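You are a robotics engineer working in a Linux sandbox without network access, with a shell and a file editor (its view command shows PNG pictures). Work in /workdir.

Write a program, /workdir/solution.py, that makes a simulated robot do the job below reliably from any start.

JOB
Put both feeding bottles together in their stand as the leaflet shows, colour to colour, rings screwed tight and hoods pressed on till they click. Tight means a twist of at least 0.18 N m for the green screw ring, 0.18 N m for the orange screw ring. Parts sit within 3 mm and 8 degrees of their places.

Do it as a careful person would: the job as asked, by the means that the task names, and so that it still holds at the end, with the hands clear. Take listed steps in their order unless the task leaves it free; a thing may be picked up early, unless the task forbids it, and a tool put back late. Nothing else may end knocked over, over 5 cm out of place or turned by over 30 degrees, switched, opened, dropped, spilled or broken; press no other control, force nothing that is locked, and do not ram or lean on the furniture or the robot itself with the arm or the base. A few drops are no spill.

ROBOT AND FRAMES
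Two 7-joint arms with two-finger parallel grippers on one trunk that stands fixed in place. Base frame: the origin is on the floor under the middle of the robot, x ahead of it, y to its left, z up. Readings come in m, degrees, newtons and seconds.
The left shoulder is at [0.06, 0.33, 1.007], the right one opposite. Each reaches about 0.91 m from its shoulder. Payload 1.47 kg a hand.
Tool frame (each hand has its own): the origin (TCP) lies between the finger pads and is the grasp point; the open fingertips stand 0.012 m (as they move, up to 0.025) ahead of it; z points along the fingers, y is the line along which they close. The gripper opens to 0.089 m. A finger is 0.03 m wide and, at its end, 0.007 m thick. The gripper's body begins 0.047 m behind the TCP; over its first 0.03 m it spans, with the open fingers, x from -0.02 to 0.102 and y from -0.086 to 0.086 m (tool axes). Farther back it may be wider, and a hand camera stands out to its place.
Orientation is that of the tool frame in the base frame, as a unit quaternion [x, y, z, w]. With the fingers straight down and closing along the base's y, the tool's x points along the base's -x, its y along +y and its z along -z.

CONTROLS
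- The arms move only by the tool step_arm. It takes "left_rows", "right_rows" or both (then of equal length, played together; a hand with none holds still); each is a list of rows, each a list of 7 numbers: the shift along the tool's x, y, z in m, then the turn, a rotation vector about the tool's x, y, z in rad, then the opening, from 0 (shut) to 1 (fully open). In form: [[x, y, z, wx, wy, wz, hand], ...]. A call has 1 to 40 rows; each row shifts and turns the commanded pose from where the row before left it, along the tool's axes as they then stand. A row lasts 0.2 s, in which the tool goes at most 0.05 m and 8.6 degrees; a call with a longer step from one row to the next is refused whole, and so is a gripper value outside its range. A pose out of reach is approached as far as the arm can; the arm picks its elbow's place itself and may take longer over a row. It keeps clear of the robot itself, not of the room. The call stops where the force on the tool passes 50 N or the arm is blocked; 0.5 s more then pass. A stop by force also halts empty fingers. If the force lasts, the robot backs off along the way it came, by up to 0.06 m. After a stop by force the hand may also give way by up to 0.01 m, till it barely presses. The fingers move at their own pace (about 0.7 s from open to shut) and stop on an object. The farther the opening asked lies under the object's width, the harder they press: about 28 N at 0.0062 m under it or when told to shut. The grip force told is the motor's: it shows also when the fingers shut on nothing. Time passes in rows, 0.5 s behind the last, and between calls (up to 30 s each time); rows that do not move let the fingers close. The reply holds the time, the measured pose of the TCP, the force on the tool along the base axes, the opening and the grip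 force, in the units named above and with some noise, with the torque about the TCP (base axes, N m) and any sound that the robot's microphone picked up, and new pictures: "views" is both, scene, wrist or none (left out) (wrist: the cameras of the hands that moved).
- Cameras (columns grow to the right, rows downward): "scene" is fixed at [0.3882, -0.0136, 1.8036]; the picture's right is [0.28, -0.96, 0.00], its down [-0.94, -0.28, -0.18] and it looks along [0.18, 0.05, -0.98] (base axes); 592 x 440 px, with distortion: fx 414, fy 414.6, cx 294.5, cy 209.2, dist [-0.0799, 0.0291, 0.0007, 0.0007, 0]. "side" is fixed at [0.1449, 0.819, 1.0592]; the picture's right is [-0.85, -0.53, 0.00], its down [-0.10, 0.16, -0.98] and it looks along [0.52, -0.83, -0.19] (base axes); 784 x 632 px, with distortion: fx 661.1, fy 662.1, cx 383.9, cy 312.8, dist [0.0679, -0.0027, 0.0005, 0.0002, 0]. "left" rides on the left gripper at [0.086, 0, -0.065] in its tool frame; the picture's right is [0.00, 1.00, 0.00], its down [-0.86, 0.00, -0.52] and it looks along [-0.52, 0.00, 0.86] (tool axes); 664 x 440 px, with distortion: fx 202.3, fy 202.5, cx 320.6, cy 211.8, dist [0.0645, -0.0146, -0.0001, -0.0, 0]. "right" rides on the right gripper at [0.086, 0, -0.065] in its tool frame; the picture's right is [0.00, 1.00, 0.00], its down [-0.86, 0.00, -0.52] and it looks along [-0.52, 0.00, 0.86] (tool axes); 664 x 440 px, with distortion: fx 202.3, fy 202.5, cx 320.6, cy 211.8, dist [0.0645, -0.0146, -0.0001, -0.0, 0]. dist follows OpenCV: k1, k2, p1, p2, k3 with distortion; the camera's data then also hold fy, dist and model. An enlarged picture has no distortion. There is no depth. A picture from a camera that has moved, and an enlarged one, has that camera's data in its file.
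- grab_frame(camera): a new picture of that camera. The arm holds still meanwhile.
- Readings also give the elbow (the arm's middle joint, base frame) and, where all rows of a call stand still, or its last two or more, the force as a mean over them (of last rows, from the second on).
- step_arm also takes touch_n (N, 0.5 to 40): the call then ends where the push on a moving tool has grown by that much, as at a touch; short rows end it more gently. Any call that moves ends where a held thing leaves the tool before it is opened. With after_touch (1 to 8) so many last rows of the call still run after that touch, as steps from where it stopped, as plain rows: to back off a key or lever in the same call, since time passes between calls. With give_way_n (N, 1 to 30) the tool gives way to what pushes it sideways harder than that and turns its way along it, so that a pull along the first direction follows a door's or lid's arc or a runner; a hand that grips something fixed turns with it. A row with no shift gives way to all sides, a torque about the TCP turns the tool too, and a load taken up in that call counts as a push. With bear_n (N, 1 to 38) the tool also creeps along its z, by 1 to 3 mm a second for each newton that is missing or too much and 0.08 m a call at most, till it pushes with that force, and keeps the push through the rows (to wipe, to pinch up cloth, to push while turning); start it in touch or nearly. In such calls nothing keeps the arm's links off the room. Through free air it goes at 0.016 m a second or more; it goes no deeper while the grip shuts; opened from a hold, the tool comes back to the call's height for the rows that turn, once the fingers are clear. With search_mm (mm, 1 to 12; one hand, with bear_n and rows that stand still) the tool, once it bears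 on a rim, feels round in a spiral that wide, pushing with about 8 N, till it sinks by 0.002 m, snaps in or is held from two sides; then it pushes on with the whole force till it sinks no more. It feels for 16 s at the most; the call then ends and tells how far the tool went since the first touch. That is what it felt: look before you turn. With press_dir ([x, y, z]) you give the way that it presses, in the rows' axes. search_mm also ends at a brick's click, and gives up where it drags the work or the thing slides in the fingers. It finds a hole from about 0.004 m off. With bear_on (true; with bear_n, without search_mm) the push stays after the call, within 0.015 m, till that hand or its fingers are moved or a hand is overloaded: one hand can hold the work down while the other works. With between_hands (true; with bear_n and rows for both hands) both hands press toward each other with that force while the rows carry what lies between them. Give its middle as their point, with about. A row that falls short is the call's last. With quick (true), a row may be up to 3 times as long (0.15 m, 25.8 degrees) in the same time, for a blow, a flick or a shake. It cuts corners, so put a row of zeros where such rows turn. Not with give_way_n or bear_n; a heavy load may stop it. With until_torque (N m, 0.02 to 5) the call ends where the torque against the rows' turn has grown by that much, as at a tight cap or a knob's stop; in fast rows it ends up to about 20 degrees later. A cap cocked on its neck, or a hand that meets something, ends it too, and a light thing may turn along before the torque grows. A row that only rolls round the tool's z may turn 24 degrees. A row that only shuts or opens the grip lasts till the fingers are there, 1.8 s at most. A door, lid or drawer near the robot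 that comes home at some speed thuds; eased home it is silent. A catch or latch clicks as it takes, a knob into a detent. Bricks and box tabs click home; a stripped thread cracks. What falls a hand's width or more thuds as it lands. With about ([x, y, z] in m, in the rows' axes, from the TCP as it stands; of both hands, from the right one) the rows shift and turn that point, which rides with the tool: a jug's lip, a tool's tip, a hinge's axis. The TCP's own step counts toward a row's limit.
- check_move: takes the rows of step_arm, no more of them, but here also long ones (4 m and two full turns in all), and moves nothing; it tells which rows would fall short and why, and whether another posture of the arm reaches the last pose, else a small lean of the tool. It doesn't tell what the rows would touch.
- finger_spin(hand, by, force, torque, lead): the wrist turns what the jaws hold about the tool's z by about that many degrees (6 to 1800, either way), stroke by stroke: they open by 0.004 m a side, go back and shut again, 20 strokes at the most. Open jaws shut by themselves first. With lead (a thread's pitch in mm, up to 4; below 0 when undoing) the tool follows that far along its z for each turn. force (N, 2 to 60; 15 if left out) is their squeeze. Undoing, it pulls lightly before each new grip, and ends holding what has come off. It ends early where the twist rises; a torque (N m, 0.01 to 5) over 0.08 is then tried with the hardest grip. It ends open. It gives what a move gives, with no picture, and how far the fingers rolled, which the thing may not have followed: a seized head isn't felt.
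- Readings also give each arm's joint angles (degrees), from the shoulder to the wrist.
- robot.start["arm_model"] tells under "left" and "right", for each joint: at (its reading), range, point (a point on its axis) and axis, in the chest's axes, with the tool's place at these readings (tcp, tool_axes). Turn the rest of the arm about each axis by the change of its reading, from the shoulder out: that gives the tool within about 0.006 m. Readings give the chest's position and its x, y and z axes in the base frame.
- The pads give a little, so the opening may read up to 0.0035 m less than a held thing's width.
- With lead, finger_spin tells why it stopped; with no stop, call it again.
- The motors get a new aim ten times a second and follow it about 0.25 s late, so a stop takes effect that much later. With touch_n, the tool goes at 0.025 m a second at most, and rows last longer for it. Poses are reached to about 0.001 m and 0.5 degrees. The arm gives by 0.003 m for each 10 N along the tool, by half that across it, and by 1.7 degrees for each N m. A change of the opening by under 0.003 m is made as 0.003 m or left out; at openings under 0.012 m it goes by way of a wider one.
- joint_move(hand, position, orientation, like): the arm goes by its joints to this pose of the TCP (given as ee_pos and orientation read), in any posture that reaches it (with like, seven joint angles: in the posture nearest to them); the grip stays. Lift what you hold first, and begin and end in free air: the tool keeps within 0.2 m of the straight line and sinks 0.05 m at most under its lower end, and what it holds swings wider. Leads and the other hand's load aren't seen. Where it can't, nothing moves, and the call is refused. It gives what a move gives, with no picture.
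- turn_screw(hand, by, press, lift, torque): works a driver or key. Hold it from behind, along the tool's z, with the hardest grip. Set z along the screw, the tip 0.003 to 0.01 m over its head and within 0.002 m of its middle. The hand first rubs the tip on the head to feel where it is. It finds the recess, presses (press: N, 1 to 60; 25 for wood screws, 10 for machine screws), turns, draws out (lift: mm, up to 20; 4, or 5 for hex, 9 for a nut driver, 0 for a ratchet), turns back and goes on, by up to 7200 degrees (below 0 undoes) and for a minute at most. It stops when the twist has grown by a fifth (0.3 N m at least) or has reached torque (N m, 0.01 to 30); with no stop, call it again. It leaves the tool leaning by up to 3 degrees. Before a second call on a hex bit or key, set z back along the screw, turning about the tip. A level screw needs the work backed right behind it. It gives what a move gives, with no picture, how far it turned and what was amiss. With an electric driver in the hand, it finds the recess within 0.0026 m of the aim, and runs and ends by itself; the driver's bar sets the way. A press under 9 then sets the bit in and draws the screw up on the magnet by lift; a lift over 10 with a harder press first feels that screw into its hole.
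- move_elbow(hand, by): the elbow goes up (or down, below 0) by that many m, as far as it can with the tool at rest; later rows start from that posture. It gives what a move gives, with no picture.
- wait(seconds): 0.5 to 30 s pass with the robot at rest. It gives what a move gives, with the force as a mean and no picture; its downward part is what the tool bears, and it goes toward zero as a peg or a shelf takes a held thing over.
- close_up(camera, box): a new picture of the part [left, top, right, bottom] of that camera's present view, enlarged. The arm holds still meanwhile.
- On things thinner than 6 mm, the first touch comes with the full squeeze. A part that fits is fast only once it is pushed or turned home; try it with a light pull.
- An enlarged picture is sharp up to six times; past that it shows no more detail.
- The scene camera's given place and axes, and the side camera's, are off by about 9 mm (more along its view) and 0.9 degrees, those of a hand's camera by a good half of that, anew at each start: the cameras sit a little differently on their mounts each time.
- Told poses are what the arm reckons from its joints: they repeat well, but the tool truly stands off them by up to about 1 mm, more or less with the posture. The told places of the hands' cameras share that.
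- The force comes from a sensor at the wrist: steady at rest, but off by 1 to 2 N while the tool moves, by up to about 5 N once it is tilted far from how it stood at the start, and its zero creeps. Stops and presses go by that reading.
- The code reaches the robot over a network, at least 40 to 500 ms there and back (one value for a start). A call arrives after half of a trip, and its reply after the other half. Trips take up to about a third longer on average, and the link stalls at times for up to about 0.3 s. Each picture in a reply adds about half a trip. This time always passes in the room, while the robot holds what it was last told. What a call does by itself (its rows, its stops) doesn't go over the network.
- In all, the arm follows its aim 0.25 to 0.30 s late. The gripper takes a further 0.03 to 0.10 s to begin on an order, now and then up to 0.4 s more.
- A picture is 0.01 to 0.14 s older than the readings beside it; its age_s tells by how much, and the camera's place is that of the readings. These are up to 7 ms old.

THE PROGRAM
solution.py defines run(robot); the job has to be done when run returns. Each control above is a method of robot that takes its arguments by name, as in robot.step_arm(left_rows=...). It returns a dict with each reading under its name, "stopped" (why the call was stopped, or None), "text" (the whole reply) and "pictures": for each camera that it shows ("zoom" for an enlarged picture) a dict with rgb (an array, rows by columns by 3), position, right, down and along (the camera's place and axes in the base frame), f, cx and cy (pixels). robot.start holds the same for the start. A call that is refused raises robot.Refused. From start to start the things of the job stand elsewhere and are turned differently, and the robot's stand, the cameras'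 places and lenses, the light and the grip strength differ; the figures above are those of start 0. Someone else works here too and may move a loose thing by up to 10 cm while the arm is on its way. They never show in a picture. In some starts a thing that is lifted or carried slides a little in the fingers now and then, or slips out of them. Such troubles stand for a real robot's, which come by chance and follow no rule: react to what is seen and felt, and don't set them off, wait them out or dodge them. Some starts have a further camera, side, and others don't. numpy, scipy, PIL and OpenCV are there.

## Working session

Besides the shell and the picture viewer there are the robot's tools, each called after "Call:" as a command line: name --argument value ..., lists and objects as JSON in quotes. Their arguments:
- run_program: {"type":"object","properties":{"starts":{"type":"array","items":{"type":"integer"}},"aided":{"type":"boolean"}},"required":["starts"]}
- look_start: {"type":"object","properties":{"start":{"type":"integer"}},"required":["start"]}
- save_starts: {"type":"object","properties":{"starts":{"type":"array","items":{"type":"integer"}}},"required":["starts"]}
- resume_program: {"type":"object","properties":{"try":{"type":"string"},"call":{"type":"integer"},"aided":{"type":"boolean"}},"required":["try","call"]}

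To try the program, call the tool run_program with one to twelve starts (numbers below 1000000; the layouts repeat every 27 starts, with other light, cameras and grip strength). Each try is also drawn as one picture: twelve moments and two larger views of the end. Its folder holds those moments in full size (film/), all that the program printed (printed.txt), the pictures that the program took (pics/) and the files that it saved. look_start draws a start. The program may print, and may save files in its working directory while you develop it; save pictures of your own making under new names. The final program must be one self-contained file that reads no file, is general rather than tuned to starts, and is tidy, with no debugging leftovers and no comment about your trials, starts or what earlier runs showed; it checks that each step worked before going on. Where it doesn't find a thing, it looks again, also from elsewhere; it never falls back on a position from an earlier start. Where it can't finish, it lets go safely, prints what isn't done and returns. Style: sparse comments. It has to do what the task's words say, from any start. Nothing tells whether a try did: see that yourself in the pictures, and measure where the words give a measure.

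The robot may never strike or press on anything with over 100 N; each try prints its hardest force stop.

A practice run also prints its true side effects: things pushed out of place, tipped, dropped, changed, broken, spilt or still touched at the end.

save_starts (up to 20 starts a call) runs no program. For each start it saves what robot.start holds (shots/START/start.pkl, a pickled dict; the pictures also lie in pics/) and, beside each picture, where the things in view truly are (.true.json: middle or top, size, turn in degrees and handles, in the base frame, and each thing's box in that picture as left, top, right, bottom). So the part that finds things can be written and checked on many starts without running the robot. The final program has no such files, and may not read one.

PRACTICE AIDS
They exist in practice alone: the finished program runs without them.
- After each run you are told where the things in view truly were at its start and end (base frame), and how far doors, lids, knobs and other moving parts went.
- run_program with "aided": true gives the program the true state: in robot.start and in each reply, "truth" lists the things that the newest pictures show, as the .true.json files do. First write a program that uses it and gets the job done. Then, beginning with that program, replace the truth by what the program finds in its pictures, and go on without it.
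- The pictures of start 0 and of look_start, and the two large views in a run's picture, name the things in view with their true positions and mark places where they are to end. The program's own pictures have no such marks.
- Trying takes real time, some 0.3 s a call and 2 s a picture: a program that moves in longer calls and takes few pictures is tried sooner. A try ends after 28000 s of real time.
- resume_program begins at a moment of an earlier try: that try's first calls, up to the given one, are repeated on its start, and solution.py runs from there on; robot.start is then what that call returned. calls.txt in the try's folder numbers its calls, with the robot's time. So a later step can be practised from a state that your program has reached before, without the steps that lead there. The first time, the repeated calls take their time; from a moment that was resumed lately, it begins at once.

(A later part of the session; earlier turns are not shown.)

```bash
cd /workdir; wc -l src/*.py dev/*.py; ls runs tmp; cat build.sh; df -h . | tail -1
```

```text
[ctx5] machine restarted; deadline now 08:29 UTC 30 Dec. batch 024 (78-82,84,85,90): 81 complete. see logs
  236 src/10_kin.py
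  200 src/20_shapes.py
  211 src/30_vision.py
  163 src/40_survey.py
   73 src/50_scene.py
  201 src/60_rig.py
  208 src/70_plan.py
  371 src/80_job.py
   79 dev/99_debug.py
 1742 total
runs:
003_start0
004_start0
005_start0
006_start9
007_start9
008_start9
009_start9
010_start9
011_start9
012_start9
013_start9
014_start9
015_start27
016_start27
017_start28
018_start28
019_start54
019_start55
019_start56
019_start57
019_start58
019_start59
019_start60
019_start61
019_start62
019_start63
019_start64
019_start65
020_start9
021_start54
021_start55
021_start56
021_start58
021_start60
021_start9
022_start54
022_start55
022_start56
022_start57
022_start58
022_start59
022_start60
022_start61
022_start62
022_start9
023_start66
023_start67
023_start68
023_start69
023_start70
023_start71
023_start72
023_start73
023_start74
023_start75
023_start76
023_start77
024_start78
024_start79
024_start80
024_start81
024_start82
024_start84
024_start85
024_start90

tmp:
a.png
all.py
b.png
b1.png
b2.png
c.png
col.pkl
col.py
col2.py
colours.pkl
det54.pkl
det55.pkl
det56.pkl
det57.pkl
det58.pkl
det59.pkl
det60.pkl
det61.pkl
det62.pkl
det63.pkl
det64.pkl
det65.pkl
dev.py
fing.py
fing2.py
l.py
m0.png
m1.png
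m2.png
mkworld.py
mont.py
mounts.pkl
mz.py
o1.txt
o2.txt
prof.py
rays.pkl
s.py
t1.py
t10.py
t11.py
t12.py
t13.py
t14.py
t15.py
t16.py
t17.py
t18.py
t19.py
t2.py
t20.py
t21.py
t22.py
t23.py
t3.py
t4.py
t5.py
t6.py
t7.py
t8.py
t9.py
tk.py
touch.py
tr.py
truth.txt
v.py
world.py
world0.pkl
world1.pkl
world10.pkl
world11.pkl
world12.pkl
world13.pkl
world14.pkl
world15.pkl
world16.pkl
world17.pkl
world18.pkl
world19.pkl
world2.pkl
world20.pkl
world21.pkl
world22.pkl
world23.pkl
world3.pkl
world4.pkl
world5.pkl
world6.pkl
world7.pkl
world8.pkl
world9.pkl
#!/bin/bash
# build.sh [dev]
cd /workdir; cat src/*.py > solution.py; [ "$1" = dev ] && cat dev/99_debug.py >> solution.py; python -c "import ast;ast.parse(open('solution.py').read())"; wc -l solution.py
/dev/vda        252G  2.3G   79G   3% /
```

```bash
cd /workdir; cat src/10_kin.py src/20_shapes.py
```

```text
"""Assemble two feeding bottles in their stand: bottles, vent tubes, teats, rings, hoods."""
import collections
import contextlib
import functools
import itertools

import cv2
import numpy as np
from scipy import ndimage
from scipy.spatial import ConvexHull
from scipy.spatial.distance import cdist
from scipy.spatial.transform import Rotation

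MM = 1e-3
TABLE = 0.74
HANDS = ("left", "right")
COLOURS = ("green", "orange")
X, Y, UP = np.eye(3)
FULL_OPENING = 0.0888


class Trouble(Exception):
    """A step did not work out."""


# ---------------------------------------------------------------- geometry

def unit(v):
    return v / np.maximum(np.linalg.norm(v, axis=-1, keepdims=True), 1e-12)


def turn(axis, degrees):
    return Rotation.from_rotvec(np.multiply.outer(np.radians(degrees), axis)).as_matrix()


def pose(position=(0, 0, 0), axes=np.eye(3)):
    position, axes = np.asarray(position, float), np.asarray(axes, float)
    T = np.zeros(np.broadcast_shapes(position.shape[:-1], axes.shape[:-2]) + (4, 4))
    T[..., :3, :3], T[..., :3, 3], T[..., 3, 3] = axes, position, 1
    return T


def shifted(T, by):
    return pose(T[..., :3, 3] + by, T[..., :3, :3])


def apply(T, points):
    return points @ np.swapaxes(T[..., :3, :3], -1, -2) + T[..., None, :3, 3]


def inverse(T):
    return np.linalg.inv(T)


def about(centre, axes):
    return pose(centre - axes @ centre, axes)


def along(position, axis):
    """A pose whose z lies along the given axis."""
    z = unit(np.asarray(axis, float))
    y = unit(np.cross(z, X if abs(z[2]) > 0.9 else -UP))
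    return pose(position, np.column_stack([np.cross(y, z), y, z]))


def angle(a, b):
    return np.degrees(np.arccos(np.clip(np.sum(unit(a) * unit(b), -1), -1, 1)))


def tool_axes(heading, lean=0.0):
    """Fingers down, hand camera behind the heading; lean swings the fingertips toward the heading."""
    return turn(UP, heading) @ turn(Y, -np.asarray(lean, float)) @ np.diag([-1.0, 1, -1])


def between(A, B, count):
    """Poses on the straight way from A to B, without A."""
    share = np.arange(1, count + 1)[:, None] / count
    spin = Rotation.from_matrix(A[:3, :3].T @ B[:3, :3]).as_rotvec()
    return pose(A[:3, 3] + share * (B[:3, 3] - A[:3, 3]),
                A[:3, :3] @ Rotation.from_rotvec(share * spin).as_matrix())


def line(A, B, step):
    degrees = np.degrees(Rotation.from_matrix(A[:3, :3].T @ B[:3, :3]).magnitude())
    return between(A, B, 1 + int(max(np.linalg.norm((B - A)[:3, 3]) / step, degrees / 7)))


# ---------------------------------------------------------------- the robot's body

def fingertip(width):
    """How far the fingertips stand ahead of the TCP at this opening."""
    return np.sqrt(0.055 ** 2 - (width / 2 - 0.009) ** 2) - 0.030


def lattice(xs, ys, zs, radius):
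    return np.array([(x, y, z, radius) for x in xs for y in ys for z in zs])


def with_radii(centres, radii):
    return np.concatenate([centres, np.broadcast_to(radii, centres.shape[:-1])[..., None]], -1)


def carried(T, spheres):
    return with_radii(apply(T, spheres[:, :3]), spheres[:, 3])


def apart(spheres, others):
    """The least gap between each set of spheres and the others."""
    flat = spheres.reshape(-1, 4)
    gaps = (cdist(flat[:, :3], others[:, :3]) - others[:, 3]).min(1) - flat[:, 3]
    return gaps.reshape(spheres.shape[:-1]).min(-1)


TRUNK = np.vstack([lattice([0.06], (-0.33, 0.33), (0.7, 0.8, 0.9), 0.08), lattice([0], [0], (0.05, 0.35), 0.22)])


def hand_spheres(width):
    """Rows of x, y, z, radius in the tool frame."""
    w, tip = width / 2 / MM, fingertip(width) / MM
    swing = np.arcsin((w - 9) / 55)
    knuckle = np.array([35 + 56 * np.sin(swing + 0.56), -91 + 56 * np.cos(swing + 0.56)])
    root, joint = np.array([35, -91]), np.array([w + 11, tip - 46])
    links = [a + s * (b - a) for a, b in ((root, knuckle), (joint, knuckle)) for s in (0.3, 0.6, 0.85)]
    side = np.vstack([
        lattice((-12.8, -6.4, 0, 6.4, 12.8), [w + 3.2], tip - np.array([3.2, 11, 19, 28, 37]), 3.2),
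        lattice((-4.5, 4.5), [w + 10], tip - np.array([12, 20, 28, 36]), 3.6),
        lattice((-7, 7), [joint[0]], [joint[1], joint[1] - 9], 8),
        [(0, y, z, 10) for y, z in links]])
    body = np.vstack([
        lattice((-14, 0, 14), (-41, -21, 0, 21, 41), [-58], 12),
        lattice((-11, 11), (-34, 0, 34), [-78], 19),
        lattice((-9, 9), (-27, 0, 27), (-104, -130), 27),
        lattice([-47], (-10, 10), (-90, -107), 13),
        lattice([89], [0], [-73], 22),
        [(45, 0, -111, 9), (58, 0, -102, 9), (71, 0, -92, 9)]])
    return np.vstack([side, side * (1, -1, 1, 1), body]) * MM


class Arm:
    """Kinematics of one arm, for whole batches of joint angles (radians)."""

    POSTURE = np.array([0, 0.05, 1, 0, 0.15, 0, 0.1])

    def __init__(self, start, hand):
        model = start["arm_model"][hand]
        chest = pose(start["chest position"], np.array(start["chest axes"]).T)
        self.at = np.radians(model["at"])
        self.low, self.high = np.radians(model["range"]).T
        self.points = apply(chest, np.array(model["point"]))
        self.axes = unit(np.array(model["axis"]) @ chest[:3, :3].T)
        axes = Rotation.from_matrix(np.array(model["tool_axes"]).T).as_matrix()
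        self.tool = chest @ pose(model["tcp"], axes)
        self.shoulder = self.points[1]
        self.cross = np.cross(np.eye(3), self.axes[:, None])
        shoulder, upper, elbow, wrist, flange = self.points[[1, 2, 3, 4, 6]]
        forearm = self.axes[4] * np.sign(self.axes[4] @ (elbow - wrist))
        links = [(2, shoulder + s * (upper - shoulder), 0.08) for s in (0, 0.35, 0.7)]
        links += [(3, elbow, 0.085)]
        links += [(4, wrist + s * forearm, 0.066) for s in (0.07, 0.14, 0.21, 0.28)]
        links += [(4, wrist + s * self.axes[5], 0.06) for s in (-0.045, 0, 0.045)]
        links += [(4, wrist + 0.07 * forearm + s * self.axes[5], 0.06) for s in (-0.04, 0.04)]
        links += [(5, flange - s * self.tool[:3, 2], 0.05) for s in (0.015, 0.055, 0.1)]
        self.link = np.array([link[0] for link in links])
        self.centres = np.array([link[1] for link in links])
        self.radii = np.array([link[2] for link in links])

    def frames(self, q):
        d = (q - self.at)[..., None, None]
        R = np.eye(3) + np.sin(d) * self.cross + (1 - np.cos(d)) * (self.cross @ self.cross)
        F = pose(self.points - (R @ self.points[..., None])[..., 0], R)
        for j in range(1, 7):
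            F[..., j, :, :] = F[..., j - 1, :, :] @ F[..., j, :, :]
        return F

    def forward(self, q):
        return self.frames(q)[..., 6, :, :] @ self.tool

    def spheres(self, q):
        F = self.frames(q)[..., self.link, :, :]
        return with_radii((F[..., :3, :3] @ self.centres[..., None])[..., 0] + F[..., :3, 3], self.radii)

    def stretch(self, tools):
        """How far the wrist is from the shoulder with the tool in these poses, at the least."""
        return np.linalg.norm(tools[..., :3, 3] - 0.247 * tools[..., :3, 2] - self.shoulder, axis=-1) - 0.076

    def slack(self, q):
        """Degrees left to the nearest joint limit."""
        return np.degrees(np.minimum(q - self.low, self.high - q).min(-1))

    def solve(self, goals, q, rounds=30, posture=True):
        """Joint angles for each goal, starting from q, and whether they reach it."""
        q = np.array(np.broadcast_to(q, (len(goals), 7)))
        for k in range(rounds + 1):
            F = self.frames(q)
            T = F[:, 6] @ self.tool
            spin = Rotation.from_matrix(goals[:, :3, :3] @ np.swapaxes(T[:, :3, :3], 1, 2)).as_rotvec()
            miss = np.hstack([goals[:, :3, 3] - T[:, :3, 3], 0.25 * spin])
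            if k == rounds:
                return q, np.linalg.norm(miss, axis=1) < 0.7 * MM
            axes = (F[..., :3, :3] @ self.axes[..., None])[..., 0]
            points = (F[..., :3, :3] @ self.points[..., None])[..., 0] + F[..., :3, 3]
            Jt = np.concatenate([np.cross(axes, T[:, None, :3, 3] - points), 0.25 * axes], 2)
            J = np.swapaxes(Jt, 1, 2)
            wish = np.zeros_like(q)
            if posture and k < rounds - 6:
                wish = np.clip(q, self.low + 0.5, self.high - 0.5) - q - 0.3 * self.POSTURE * q
            damping = 1e-5 + 0.05 * np.sum(miss ** 2, 1)
            rest = miss[..., None] - J @ wish[..., None]
            step = wish + (Jt @ np.linalg.solve(J @ Jt + damping[:, None, None] * np.eye(6), rest))[..., 0]
            step /= np.maximum(1, np.abs(step).max(1, keepdims=True) / 0.5)
            q = q + step
            if posture and k < rounds // 2:
                q[:, 6] = (q[:, 6] + np.pi) % (2 * np.pi) - np.pi
            q = np.clip(q, self.low, self.high)

    def postures(self, goals, wrists=(0,)):
        """Elbow-up solutions for the goals, one set for each seed of the forearm's roll."""
        out = goals[:, :3, 3] - 0.2 * goals[:, :3, 2] - self.shoulder
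        found = []
        for wrist in wrists:
            q = np.tile(np.radians([0, 15, 0, 100, wrist, 60, 0]), (len(goals), 1))
            q[:, 0] = np.arctan2(out[:, 1], out[:, 0]) * self.axes[0, 2]
            x = self.forward(q)[:, :3, :2]
            roll = np.arctan2(*np.einsum("nij,ni->jn", x, goals[:, :3, 0])[::-1])
            q[:, 6] = roll * (self.axes[6] @ self.tool[:3, 2])
            found.append(self.solve(goals, q))
        return np.concatenate([f[0] for f in found]), np.concatenate([f[1] for f in found])

    def follow(self, q, goals):
        """The joint path along which the arm itself would track the goals (steps, batch, 4, 4)."""
        path, good = [], np.ones(len(q), bool)
        for goal in goals:
            q, reached = self.solve(goal, q, 4, posture=False)
            good &= reached & (self.slack(q) > 3)
            path.append(q)
        return np.array(path), good


# ---------------------------------------------------------------- shapes and things

def sample(image, uv):
    """Bilinear lookup at any array of (column, row) places."""
    flat = uv.reshape(-1, 2).astype(np.float32)
    padded = np.zeros((len(flat) // 256 + 1, 256, 2), np.float32)
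    padded.reshape(-1, 2)[:len(flat)] = flat
    found = cv2.remap(image, padded, None, cv2.INTER_LINEAR, borderMode=cv2.BORDER_REPLICATE)
    return found.reshape(-1, *image.shape[2:])[:len(flat)].reshape(uv.shape[:-1] + image.shape[2:])


class Lathe:
    """A solid of revolution about z. The profile's rows are r, z in mm and the paint from there on."""

    CELL, BORDER = 0.5 * MM, 0.03

    def __init__(self, *profile):
        self.paints = np.array([row[2] for row in itertools.accumulate(
            profile, lambda last, row: row if len(row) == 3 else (*row, last[2]))])
        self.starts = np.array([row[:2] for row in profile]) * MM
        self.steps = np.roll(self.starts, -1, 0) - self.starts
        self.normals = unit(self.steps[:, ::-1] * (1, -1))
        self.radius, self.height = self.starts.max(0)
        self.reach = np.hypot(self.radius, self.height / 2)
        self.real = self.starts[:, 0] + self.steps[:, 0] / 2 > 0
        r, z = np.meshgrid(np.arange(0, self.radius + self.BORDER, self.CELL),
                           np.arange(-self.BORDER, self.height + self.BORDER, self.CELL))
        offset = np.stack([r, z], -1)[..., None, :] - self.starts
        share = np.clip(np.sum(offset * self.steps, -1) / np.sum(self.steps ** 2, -1), 0, 1)
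        gaps = np.where(self.real, np.linalg.norm(offset - share[..., None] * self.steps, axis=-1), 1)
        level = (offset[..., 1] < 0) != (offset[..., 1] < self.steps[:, 1])
        behind = np.sum(offset * self.normals, -1) * self.steps[:, 1] < 0
        inside = np.sum(level & behind & self.real, -1) % 2
        self.field = (gaps.min(-1) * (1 - 2 * inside)).astype(np.float32)
        self.nearest = gaps.argmin(-1)
        self.balance = np.sum(inside * r * z) / np.sum(inside * r)
        rz = np.vstack([np.linspace(a, a + step, int(np.linalg.norm(step) / 0.012) + 1, endpoint=False)
                        for a, step, normal in zip(self.starts, self.steps, self.normals) if normal[0] >= 0])
        self.cloud = np.vstack([np.insert(rz, 1, 0, 1) @ turn(UP, degrees) for degrees in range(0, 360, 30)])

    def cells(self, points):
        return np.stack([np.hypot(points[..., 0], points[..., 1]), points[..., 2] + self.BORDER], -1) / self.CELL

    def distance(self, points):
        cells = self.cells(points)
        within = np.clip(cells, 0, np.array(self.field.shape[::-1]) - 1)
        return sample(self.field, within) + 0.7 * self.CELL * np.linalg.norm(cells - within, axis=-1)

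    def paint(self, points):
        r, z = np.clip(np.rint(self.cells(points)).astype(int), 0, np.array(self.field.shape[::-1]) - 1).T
        return self.paints[self.nearest[z, r]]

    def outline(self, eye):
        """Points on the rims and flanks that show as edges from the eye: place, tangent, outward side, paint."""
        def spun(rz, azimuth):
            r, z, azimuth = np.broadcast_arrays(rz[..., 0], rz[..., 1], azimuth)
            return np.stack([r * np.cos(azimuth), r * np.sin(azimuth), z], -1).reshape(-1, 3)

        found = []
        for i in np.flatnonzero(self.real):
            start, step, normal = self.starts[i], self.steps[i], self.normals[i]
            graze = (start @ normal - normal[1] * eye[2]) / (normal[0] * np.hypot(*eye[:2]) + 1e-12)
            count = int(np.linalg.norm(step) / (2.5 * MM))
            if abs(graze) < 1 and count and normal[0] > 0:
                places = start + step * (np.arange(count)[:, None] + 0.5) / count
                azimuth = np.arctan2(eye[1], eye[0]) + np.arccos(graze) * np.array([[-1], [1]])
                found.append((spun(places, azimuth), spun(step + 0 * places, azimuth),
                              spun(normal + 0 * places, azimuth), [self.paints[i]] * (2 * count)))
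            azimuth = np.arange(0, 2 * np.pi, 2.5 * MM / max(start[0], MM))
            rim, before = spun(start, azimuth), self.normals[i - 1]
            faces = [np.sum(spun(n, azimuth) * (eye - rim), 1) > 0 for n in (before, normal)]
            if before[0] * normal[1] - before[1] * normal[0] > 0.05 and start[0] > 0:
                edge, side = faces[0] != faces[1], before + normal
                paint = np.where(faces[0], self.paints[i - 1], self.paints[i])
            else:
                edge = faces[0] & faces[1] & ({self.paints[i - 1], self.paints[i]} == {"own", "white"})
                side, paint = step * (1 if self.paints[i] == "white" else -1), np.full(len(rim), "own")
            found.append((rim[edge], np.cross(UP, rim)[edge], spun(side, azimuth)[edge], paint[edge]))
        return [np.concatenate(column) for column in zip(*found)]


class Blocks:
    """A union of boxes; the rows are their middles and sizes in mm."""

    def __init__(self, *rows):
        rows = np.array(rows) * MM
        self.middles, self.halves = rows[:, :3], rows[:, 3:] / 2
        corner = (np.abs(self.middles) + self.halves).max(0)
        self.radius, self.height = np.hypot(*corner[:2]), corner[2]
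        self.reach, self.balance = np.hypot(self.radius, self.height / 2), self.height
        self.cloud = np.vstack(self.middles + self.halves * lattice(*[(-1, 1)] * 3, 0)[:, None, :3])

    def distance(self, points):
        beyond = np.abs(points[..., None, :] - self.middles) - self.halves
        return (np.linalg.norm(np.maximum(beyond, 0), axis=-1) + np.minimum(beyond.max(-1), 0)).min(-1)

    def paint(self, points):
        return np.full(len(points), "white")


class Pile:
    """A socket and the parts on it, each posed in the socket's frame."""

    def __init__(self, *layers):
        self.layers, self.cloud = layers, np.vstack([layer.cloud for layer in layers])
        self.radius, self.balance = layers[0].shape.radius, layers[0].shape.balance
        self.height = max(layer.foot[2] + layer.shape.height for layer in layers)
        self.reach = np.hypot(self.radius, self.height / 2)

    def distance(self, points):
        return np.min([layer.distance(points) for layer in self.layers], 0)

    def paint(self, points):
        nearest = np.argmin([layer.distance(points) for layer in self.layers], 0)
        return np.array([layer.paint(points) for layer in self.layers])[nearest, np.arange(len(points))]

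    def outline(self, eye):
        # A bottle has play in its socket, so the socket counts only while it is empty.
        return [np.concatenate(column) for column in zip(*(layer.outline(eye) for layer in self.layers[1:] or self.layers))]


SHAPES = {
    "bottle": Lathe((0, 0, "own"), (25.5, 0), (27, 2), (27, 10.5, "white"), (27, 80.5, "own"), (27, 91.5, "white"),
                    (24, 99), (19.5, 103), (19.5, 110), (20.5, 110.1), (20.5, 118), (17.5, 118), (17.5, 3), (0, 3)),
    "vent tube": Lathe((0, 0, "own"), (3.5, 0), (3.5, 44), (16, 54), (16, 59), (20.5, 59), (20.5, 62), (10, 62),
                       (10, 73.5), (8.5, 75), (0, 75)),
    "teat": Lathe((14, 0, "own"), (20, 0), (20, 2), (15.5, 2), (15.5, 16.5), (12.5, 23), (5.3, 29), (5.3, 34),
                  (6.3, 37), (3.5, 42), (0, 42), (0, 24), (14, 15)),
    "screw ring": Lathe((21, 0, "own"), (26, 0), (27.3, 1.5), (27.3, 13), (24, 14), (24, 20), (23, 21),
                        (16.3, 21), (16.3, 18), (21, 18)),
    "hood": Lathe((24.6, 0, "own"), (27.4, 0), (27.4, 29), (22, 44), (17, 50), (0, 50), (0, 48), (16, 48), (24.6, 29)),
    "socket": Lathe((28, 8, "own"), (33.5, 8), (32.2, 34), (28.9, 34)),
    "plate": Blocks((0, 0, 4, 180, 88, 8)),
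    "rack": Blocks((0, 0, 2, 132, 72, 4), (0, 0, 67, 120, 50, 4), (-58, 0, 34, 4, 50, 68), (58, 0, 34, 4, 50, 68)),
}
PAINTS = {"vent tube": "blue", "teat": "tan"}
# The leaflet's steps, each with the height over the table at which the part's foot comes to rest.
SEATS = {"bottle": 0.010, "vent tube": 0.068, "teat": 0.131, "screw ring": 0.1215, "hood": 0.131}
PITCH, THREAD = 4 * MM, 6 * MM


class Thing:
    """A shape with its pose, which is None while the thing has yet to be found."""

    def __init__(self, kind, colour, T=None, shape=None):
        self.kind, self.colour, self.shape = kind, colour, shape or SHAPES[kind]
        self.pose, self.last = T, None

    def __str__(self):
        return f"{self.colour} {self.kind}"

    @property
    def foot(self):
        return self.pose[:3, 3]

    @property
    def axis(self):
        return self.pose[:3, 2]

    @property
    def middle(self):
        return self.foot + self.axis * self.shape.height / 2

    @property
    def cloud(self):
        return apply(self.pose, self.shape.cloud)

    def at(self, T):
        return Thing(self.kind, self.colour, T, self.shape)

    def lose(self):
        if self.pose is not None:
            self.pose, self.last = None, self.pose

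    def local(self, points):
        return (points - self.foot) @ inverse(self.pose[:3, :3]).T

    def distance(self, points):
        return self.shape.distance(self.local(points))

    def paint(self, points):
        paints = self.shape.paint(self.local(points))
        return np.where(paints == "own", self.colour, paints)

    def outline(self, eye):
        points, tangents, sides, paints = self.shape.outline(self.local(eye))
        axes = self.pose[:3, :3].T
        return apply(self.pose, points), tangents @ axes, sides @ axes, np.where(paints == "own", self.colour, paints)


def gap_to(things, points, within):
    """Distance from the points to the nearest of the things, told only up to `within`."""
    gap = np.array(np.broadcast_to(within, points.shape[:-1]), float)
    for thing in things:
        near = np.sum((points - thing.middle) ** 2, -1) < (thing.shape.reach + within) ** 2
        if near.any():
            gap[near] = np.minimum(gap[near], thing.distance(points[near]))
    return gap
```

```bash
cd /workdir; cat src/30_vision.py
```

```text
# ---------------------------------------------------------------- seeing

MOUNT = pose((0.0863, 0, -0.065), turn(Y, -31.13) @ turn(UP, 90))


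def ramp(value, low, high):
    return np.clip((value - low) / (high - low), 0, 1)


def chroma(image):
    return -np.diff(np.log(image + 8.0), axis=-1)


class Sight:
    """A pinhole camera with the picture's lens data, and the spheres of the robot that stand in its way."""

    def __init__(self, picture, camera, robot):
        self.axes, self.eye, self.robot = camera[:3, :3], camera[:3, 3], robot
        self.f, self.centre = picture["f"], np.array([picture["cx"], picture["cy"]])
        self.size = np.array(picture["rgb"].shape[1::-1])

    def project(self, points):
        local = (points - self.eye) @ self.axes
        return self.centre + self.f * local[..., :2] / np.maximum(local[..., 2:], MM)

    def frames(self, points):
        uv = self.project(points)
        above_palm = uv[..., 1] < self.centre[1] + 0.82 * self.f
        return np.all((uv > 3) & (uv < self.size - 4), -1) & above_palm

    def shows(self, points, things):
        """Which points lie in the picture with neither the robot nor the things before them."""
        rays, depth = unit(points - self.eye), np.linalg.norm(points - self.eye, axis=1)
        centres, radii = self.robot[:, :3] - self.eye, self.robot[:, 3] + 1.5 * MM
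        ahead = np.minimum(np.maximum(rays @ centres.T, 0), depth[:, None])
        free = self.frames(points) & np.all(np.sum(centres ** 2, 1) - (2 * rays @ centres.T - ahead) * ahead > radii ** 2, 1)
        steps = np.arange(1.5 * MM, min(0.17, depth.min(initial=1)), 2.5 * MM)[:, None]
        for thing in things:
            aside = np.linalg.norm(np.cross(rays, thing.middle - self.eye), axis=1)
            near = free & (aside < thing.shape.reach)
            if near.any():
                free[near] = thing.distance(points[near, None] - steps * rays[near, None]).min(1) > -0.1 * MM
        return free


class View(Sight):
    """An enlarged picture, with its colours sorted into paints by how they differ from the table's wood."""

    def __init__(self, picture, camera, wood=(0, 0), robot=np.zeros((0, 4))):
        super().__init__(picture, camera, robot)
        self.image = cv2.GaussianBlur(picture["rgb"].astype(np.float32), (0, 0), 1)
        red, yellow = np.moveaxis(chroma(self.image) - np.float32(wood), -1, 0)
        warm, lime = (red + yellow) / 2, yellow - red
        bright = self.image.max(-1)
        light = bright / np.median(bright)
        glare = ramp(bright, 240, 250) * ramp(light, 1.05, 1.2)
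        blue = ramp(yellow, -0.17, -0.3) * ramp(red, -0.36, -0.48)
        self.paints = {
            "blue": blue,
            "green": ramp(lime, 0.3, 0.5) * ramp(red, -0.15, -0.3) * ramp(yellow, -0.2, -0.05),
            "orange": (ramp(red + 0.14 * glare, 0.03, 0.14) * ramp(yellow, -0.17, -0.04) * ramp(lime, -0.45, -0.3)
                       * ramp(light, 0.35, 0.6)),
            "tan": ramp(lime, 0.07, 0.15) * ramp(lime, 0.45, 0.35) * ramp(red, 0.14, 0.07),
            "white": ramp(warm, -0.12, -0.2) * ramp(np.abs(lime), 0.25, 0.15) * (1 - blue) * ramp(light, 0.45, 0.65),
            "wood": ramp(np.abs(warm), 0.19, 0.11) * ramp(np.abs(lime), 0.2, 0.12) * (1 - glare)}

    def share(self, points, paints):
        """How much each point's pixel looks like its paint; the points' last but one axis runs with the paints."""
        uv, found = self.project(points), np.zeros(points.shape[:-1])
        for paint in np.unique(paints):
            found[..., paints == paint] = sample(self.paints[paint], uv[..., paints == paint, :])
        return found

    def edges(self, points, normals, paints, span):
        """The offset along each normal to the best edge within the span, a trust in it, and the size of a pixel."""
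        pixel = MM / np.maximum(np.linalg.norm(self.project(points + MM * normals) - self.project(points), axis=1), 0.1)
        half = int(max(2, span / np.median(pixel)))
        offsets = np.arange(-half - 3, half + 4)[:, None] * pixel
        line = points + offsets[..., None] * normals
        colours = sample(self.image, self.project(line))
        slope = np.linalg.norm(colours[3:-1] - colours[1:-3], axis=-1)
        peak = (slope[1:-1] >= slope[:-2]) & (slope[1:-1] > slope[2:])
        trust = peak * (1 - np.exp(-slope[1:-1] / 25))
        if paints is not None:
            share = self.share(line, paints)
            trust *= share[:-6] * (1 - 0.75 * share[6:])
        best, each = np.argmax(trust * (1 - 0.4 * np.linspace(-1, 1, len(trust))[:, None] ** 2), 0), np.arange(len(points))
        before, at, after = (slope[best + k, each] for k in range(3))
        fine = np.clip((before - after) / np.minimum(2 * (before - 2 * at + after), -1e-6), -0.5, 0.5)
        return offsets[best + 3, each] + fine * pixel, trust[best, each], pixel


def fit(T, pivot, outline, views, spread, axes=np.eye(3), spans=(3, 2, 1, 0.6)):
    """Move the pose T till its outline lies on the pictures' edges.

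    `outline(T, view)` gives points, tangents, outward sides and paints. `spread` is how far the pose may
    be off along (mm) and about (degrees) the given axes through the pivot. Returns the pose and the share
    of the outline that the pictures bear out."""
    spread = np.array(spread, float) * np.repeat([MM, np.pi / 180], 3) + 1e-9
    state, moved, support = np.zeros(6), T, 0.0
    for span in np.array(spans) * MM:
        rows = []
        for view in views:
            points, tangents, sides, paints = outline(moved, view)
            if len(points) > 5:
                normals = unit(np.cross(tangents, points - view.eye))
                normals *= np.where(np.sum(normals * sides, 1) < 0, -1, 1)[:, None]
                lever = np.cross(points - pivot - axes @ state[:3], normals)
                rows.append((np.hstack([normals @ axes, lever @ axes]), *view.edges(points, normals, paints, span)))
        if not rows:
            return T, 0.0
        J, offsets, trust, pixel = (np.concatenate(column) for column in zip(*rows))
        noise, step = 0.4 * pixel + 0.1 * MM, np.zeros(6)
        for width in (1, 0.7, 0.5, 0.35, 0.35):
            weight = trust / (1 + ((offsets - J @ step) / np.maximum(width * span, noise)) ** 2) ** 2 / (2 * noise) ** 2
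            step = np.linalg.solve(J.T @ (weight[:, None] * J) + np.diag(spread ** -2),
                                   J.T @ (weight * offsets) - state / spread ** 2)
        state += step
        moved = shifted(about(pivot, Rotation.from_rotvec(axes @ state[3:]).as_matrix()) @ T, axes @ state[:3])
        support = np.mean((np.abs(offsets - J @ step) < 3 * noise) & (trust > 0.03))
    return moved, support


def visible_outline(thing, sight, others):
    found = thing.outline(sight.eye)
    seen = sight.shows(found[0] + 0.3 * MM * unit(found[2]), [thing, *others])
    return [column[seen] for column in found]


def fit_thing(thing, views, others, spread, **options):
    T, support = fit(thing.pose, thing.middle, lambda T, view: visible_outline(thing.at(T), view, others),
                     views, spread, **options)
    return thing.at(T), support


def finger_outline(width):
    """The straight edges of the fingers that the hand camera sees: points, tangents, outward sides (tool frame)."""
    edges = [((15.32, 3, -2.2), (15.32, 5.5, -2.2), 3), ((15.32, 7.03, -4), (15.32, 7.03, -15), 10),
             ((11, 0.08, -1.03), (-11, 0.08, -1.03), 14), ((-15.29, 0.08, -7), (-15.29, 0.08, -29), 14),
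             ((7.22, 14, -13), (7.22, 14, -23), 8), ((7.22, 11.5, -11.2), (7.22, 13.2, -11.2), 2)]
    lines = [np.linspace(*edge) * MM for edge in edges]
    points, tangents = np.vstack(lines), np.vstack([np.gradient(line, axis=0) for line in lines])
    finger = np.array([points + (0, width / 2, fingertip(width)), tangents, points - (0, 0.004, -0.017)])
    return np.concatenate([finger, finger * (1, -1, 1)], 1)


def calibrate(pictures, widths):
    """The hand camera's true pose on the tool, from pictures of the fingers at these openings."""
    outlines = {View(picture, MOUNT): finger_outline(width) for picture, width in zip(pictures, widths)}
    shifts, score = lattice(*[np.arange(-15, 16) * MM] * 3, 0)[:, None, :3], 0
    for view, outline in outlines.items():
        points, tangents, sides = outline[:, ::2]
        normals = unit(np.cross(tangents, points - view.eye))
        normals *= np.sign(np.sum(normals * sides, 1))[:, None] * MM
        light = cv2.GaussianBlur(np.log(view.image.max(-1) + 10), (0, 0), 1.7)
        inner, outer = (sample(light, view.project(shifts + points + side * normals)) for side in (-1, 1))
        score += np.clip(outer - inner, -0.5, 0.5).mean(1)

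    def outline(T, view):
        points, tangents, sides = outlines[view]
        seen = view.frames(apply(T, points))
        return apply(T, points)[seen], tangents[seen] @ T[:3, :3].T, sides[seen], None

    T, support = fit(pose(shifts[score.argmax(), 0]), MOUNT[:3, 3], outline, list(outlines), (4, 4, 4, 0.35, 0.35, 0.35),
                     spans=(2, 1.5, 1, 0.7, 0.5, 0.5))
    return inverse(T) @ MOUNT, support


def stencil(thing, view, others):
    """Points in space that should show each paint of the thing, and points just beside it that should not."""
    reach = thing.shape.reach + 6 * MM
    across = np.arange(-reach, reach, np.clip(reach / 17, 2 * MM, 4.5 * MM))
    targets = apply(along(thing.middle, thing.middle - view.eye), lattice(across, across, [0], 0)[:, :3])
    rays = unit(targets - view.eye)
    points = targets - reach * rays
    closest, least = points.copy(), np.ones(len(rays))
    for _ in range(22):
        gap = thing.distance(points)
        closest[gap < least], least = points[gap < least], np.minimum(gap, least)
        points += np.where(gap < 0.3 * MM, 0, np.maximum(gap, MM))[:, None] * rays
    keep = (least < 0.3 * MM) | ((least > MM) & (least < 6 * MM))
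    keep[keep] = view.shows(closest[keep], others)
    return closest[keep], thing.paint(closest[keep]), least[keep] < 0.3 * MM


def match(thing, views, others, shifts=np.zeros((1, 3))):
    """How well the thing, moved by each shift, covers its colours in the pictures: 1 at best, -1 if unseen."""
    rows = []
    for view in views:
        points, paints, inside = stencil(thing, view, others)
        rows.append((view.share(points + shifts[:, None], paints).T, paints, inside))
    share, paints, inside = (np.concatenate(column) for column in zip(*rows))
    if inside.sum() < 25 or inside.all():
        return np.full(len(shifts), -1.0)
    kinds = [inside & (paints == paint) for paint in np.unique(paints[inside])]
    cover = np.average([share[kind].mean(0) for kind in kinds], 0, [np.sqrt(kind.sum()) for kind in kinds])
    return cover - share[~inside].mean(0)


def search(thing, views, others, pivot, turns, span, axes=np.eye(3)):
    """The best of these turns about the axes' z and of the shifts across it: the score and the thing so moved."""
    steps = np.linspace(-span, span, 9)
    shifts, best = lattice(steps, steps, [0], 0)[:, :3] @ axes.T, (-1.0, thing)
    for degrees in turns:
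        turned = about(pivot, turn(axes[:, 2], degrees)) @ thing.pose
        scores = match(thing.at(turned), views, others, shifts)
        if scores.max() > best[0]:
            best = scores.max(), thing.at(shifted(turned, shifts[scores.argmax()]))
    return best
```

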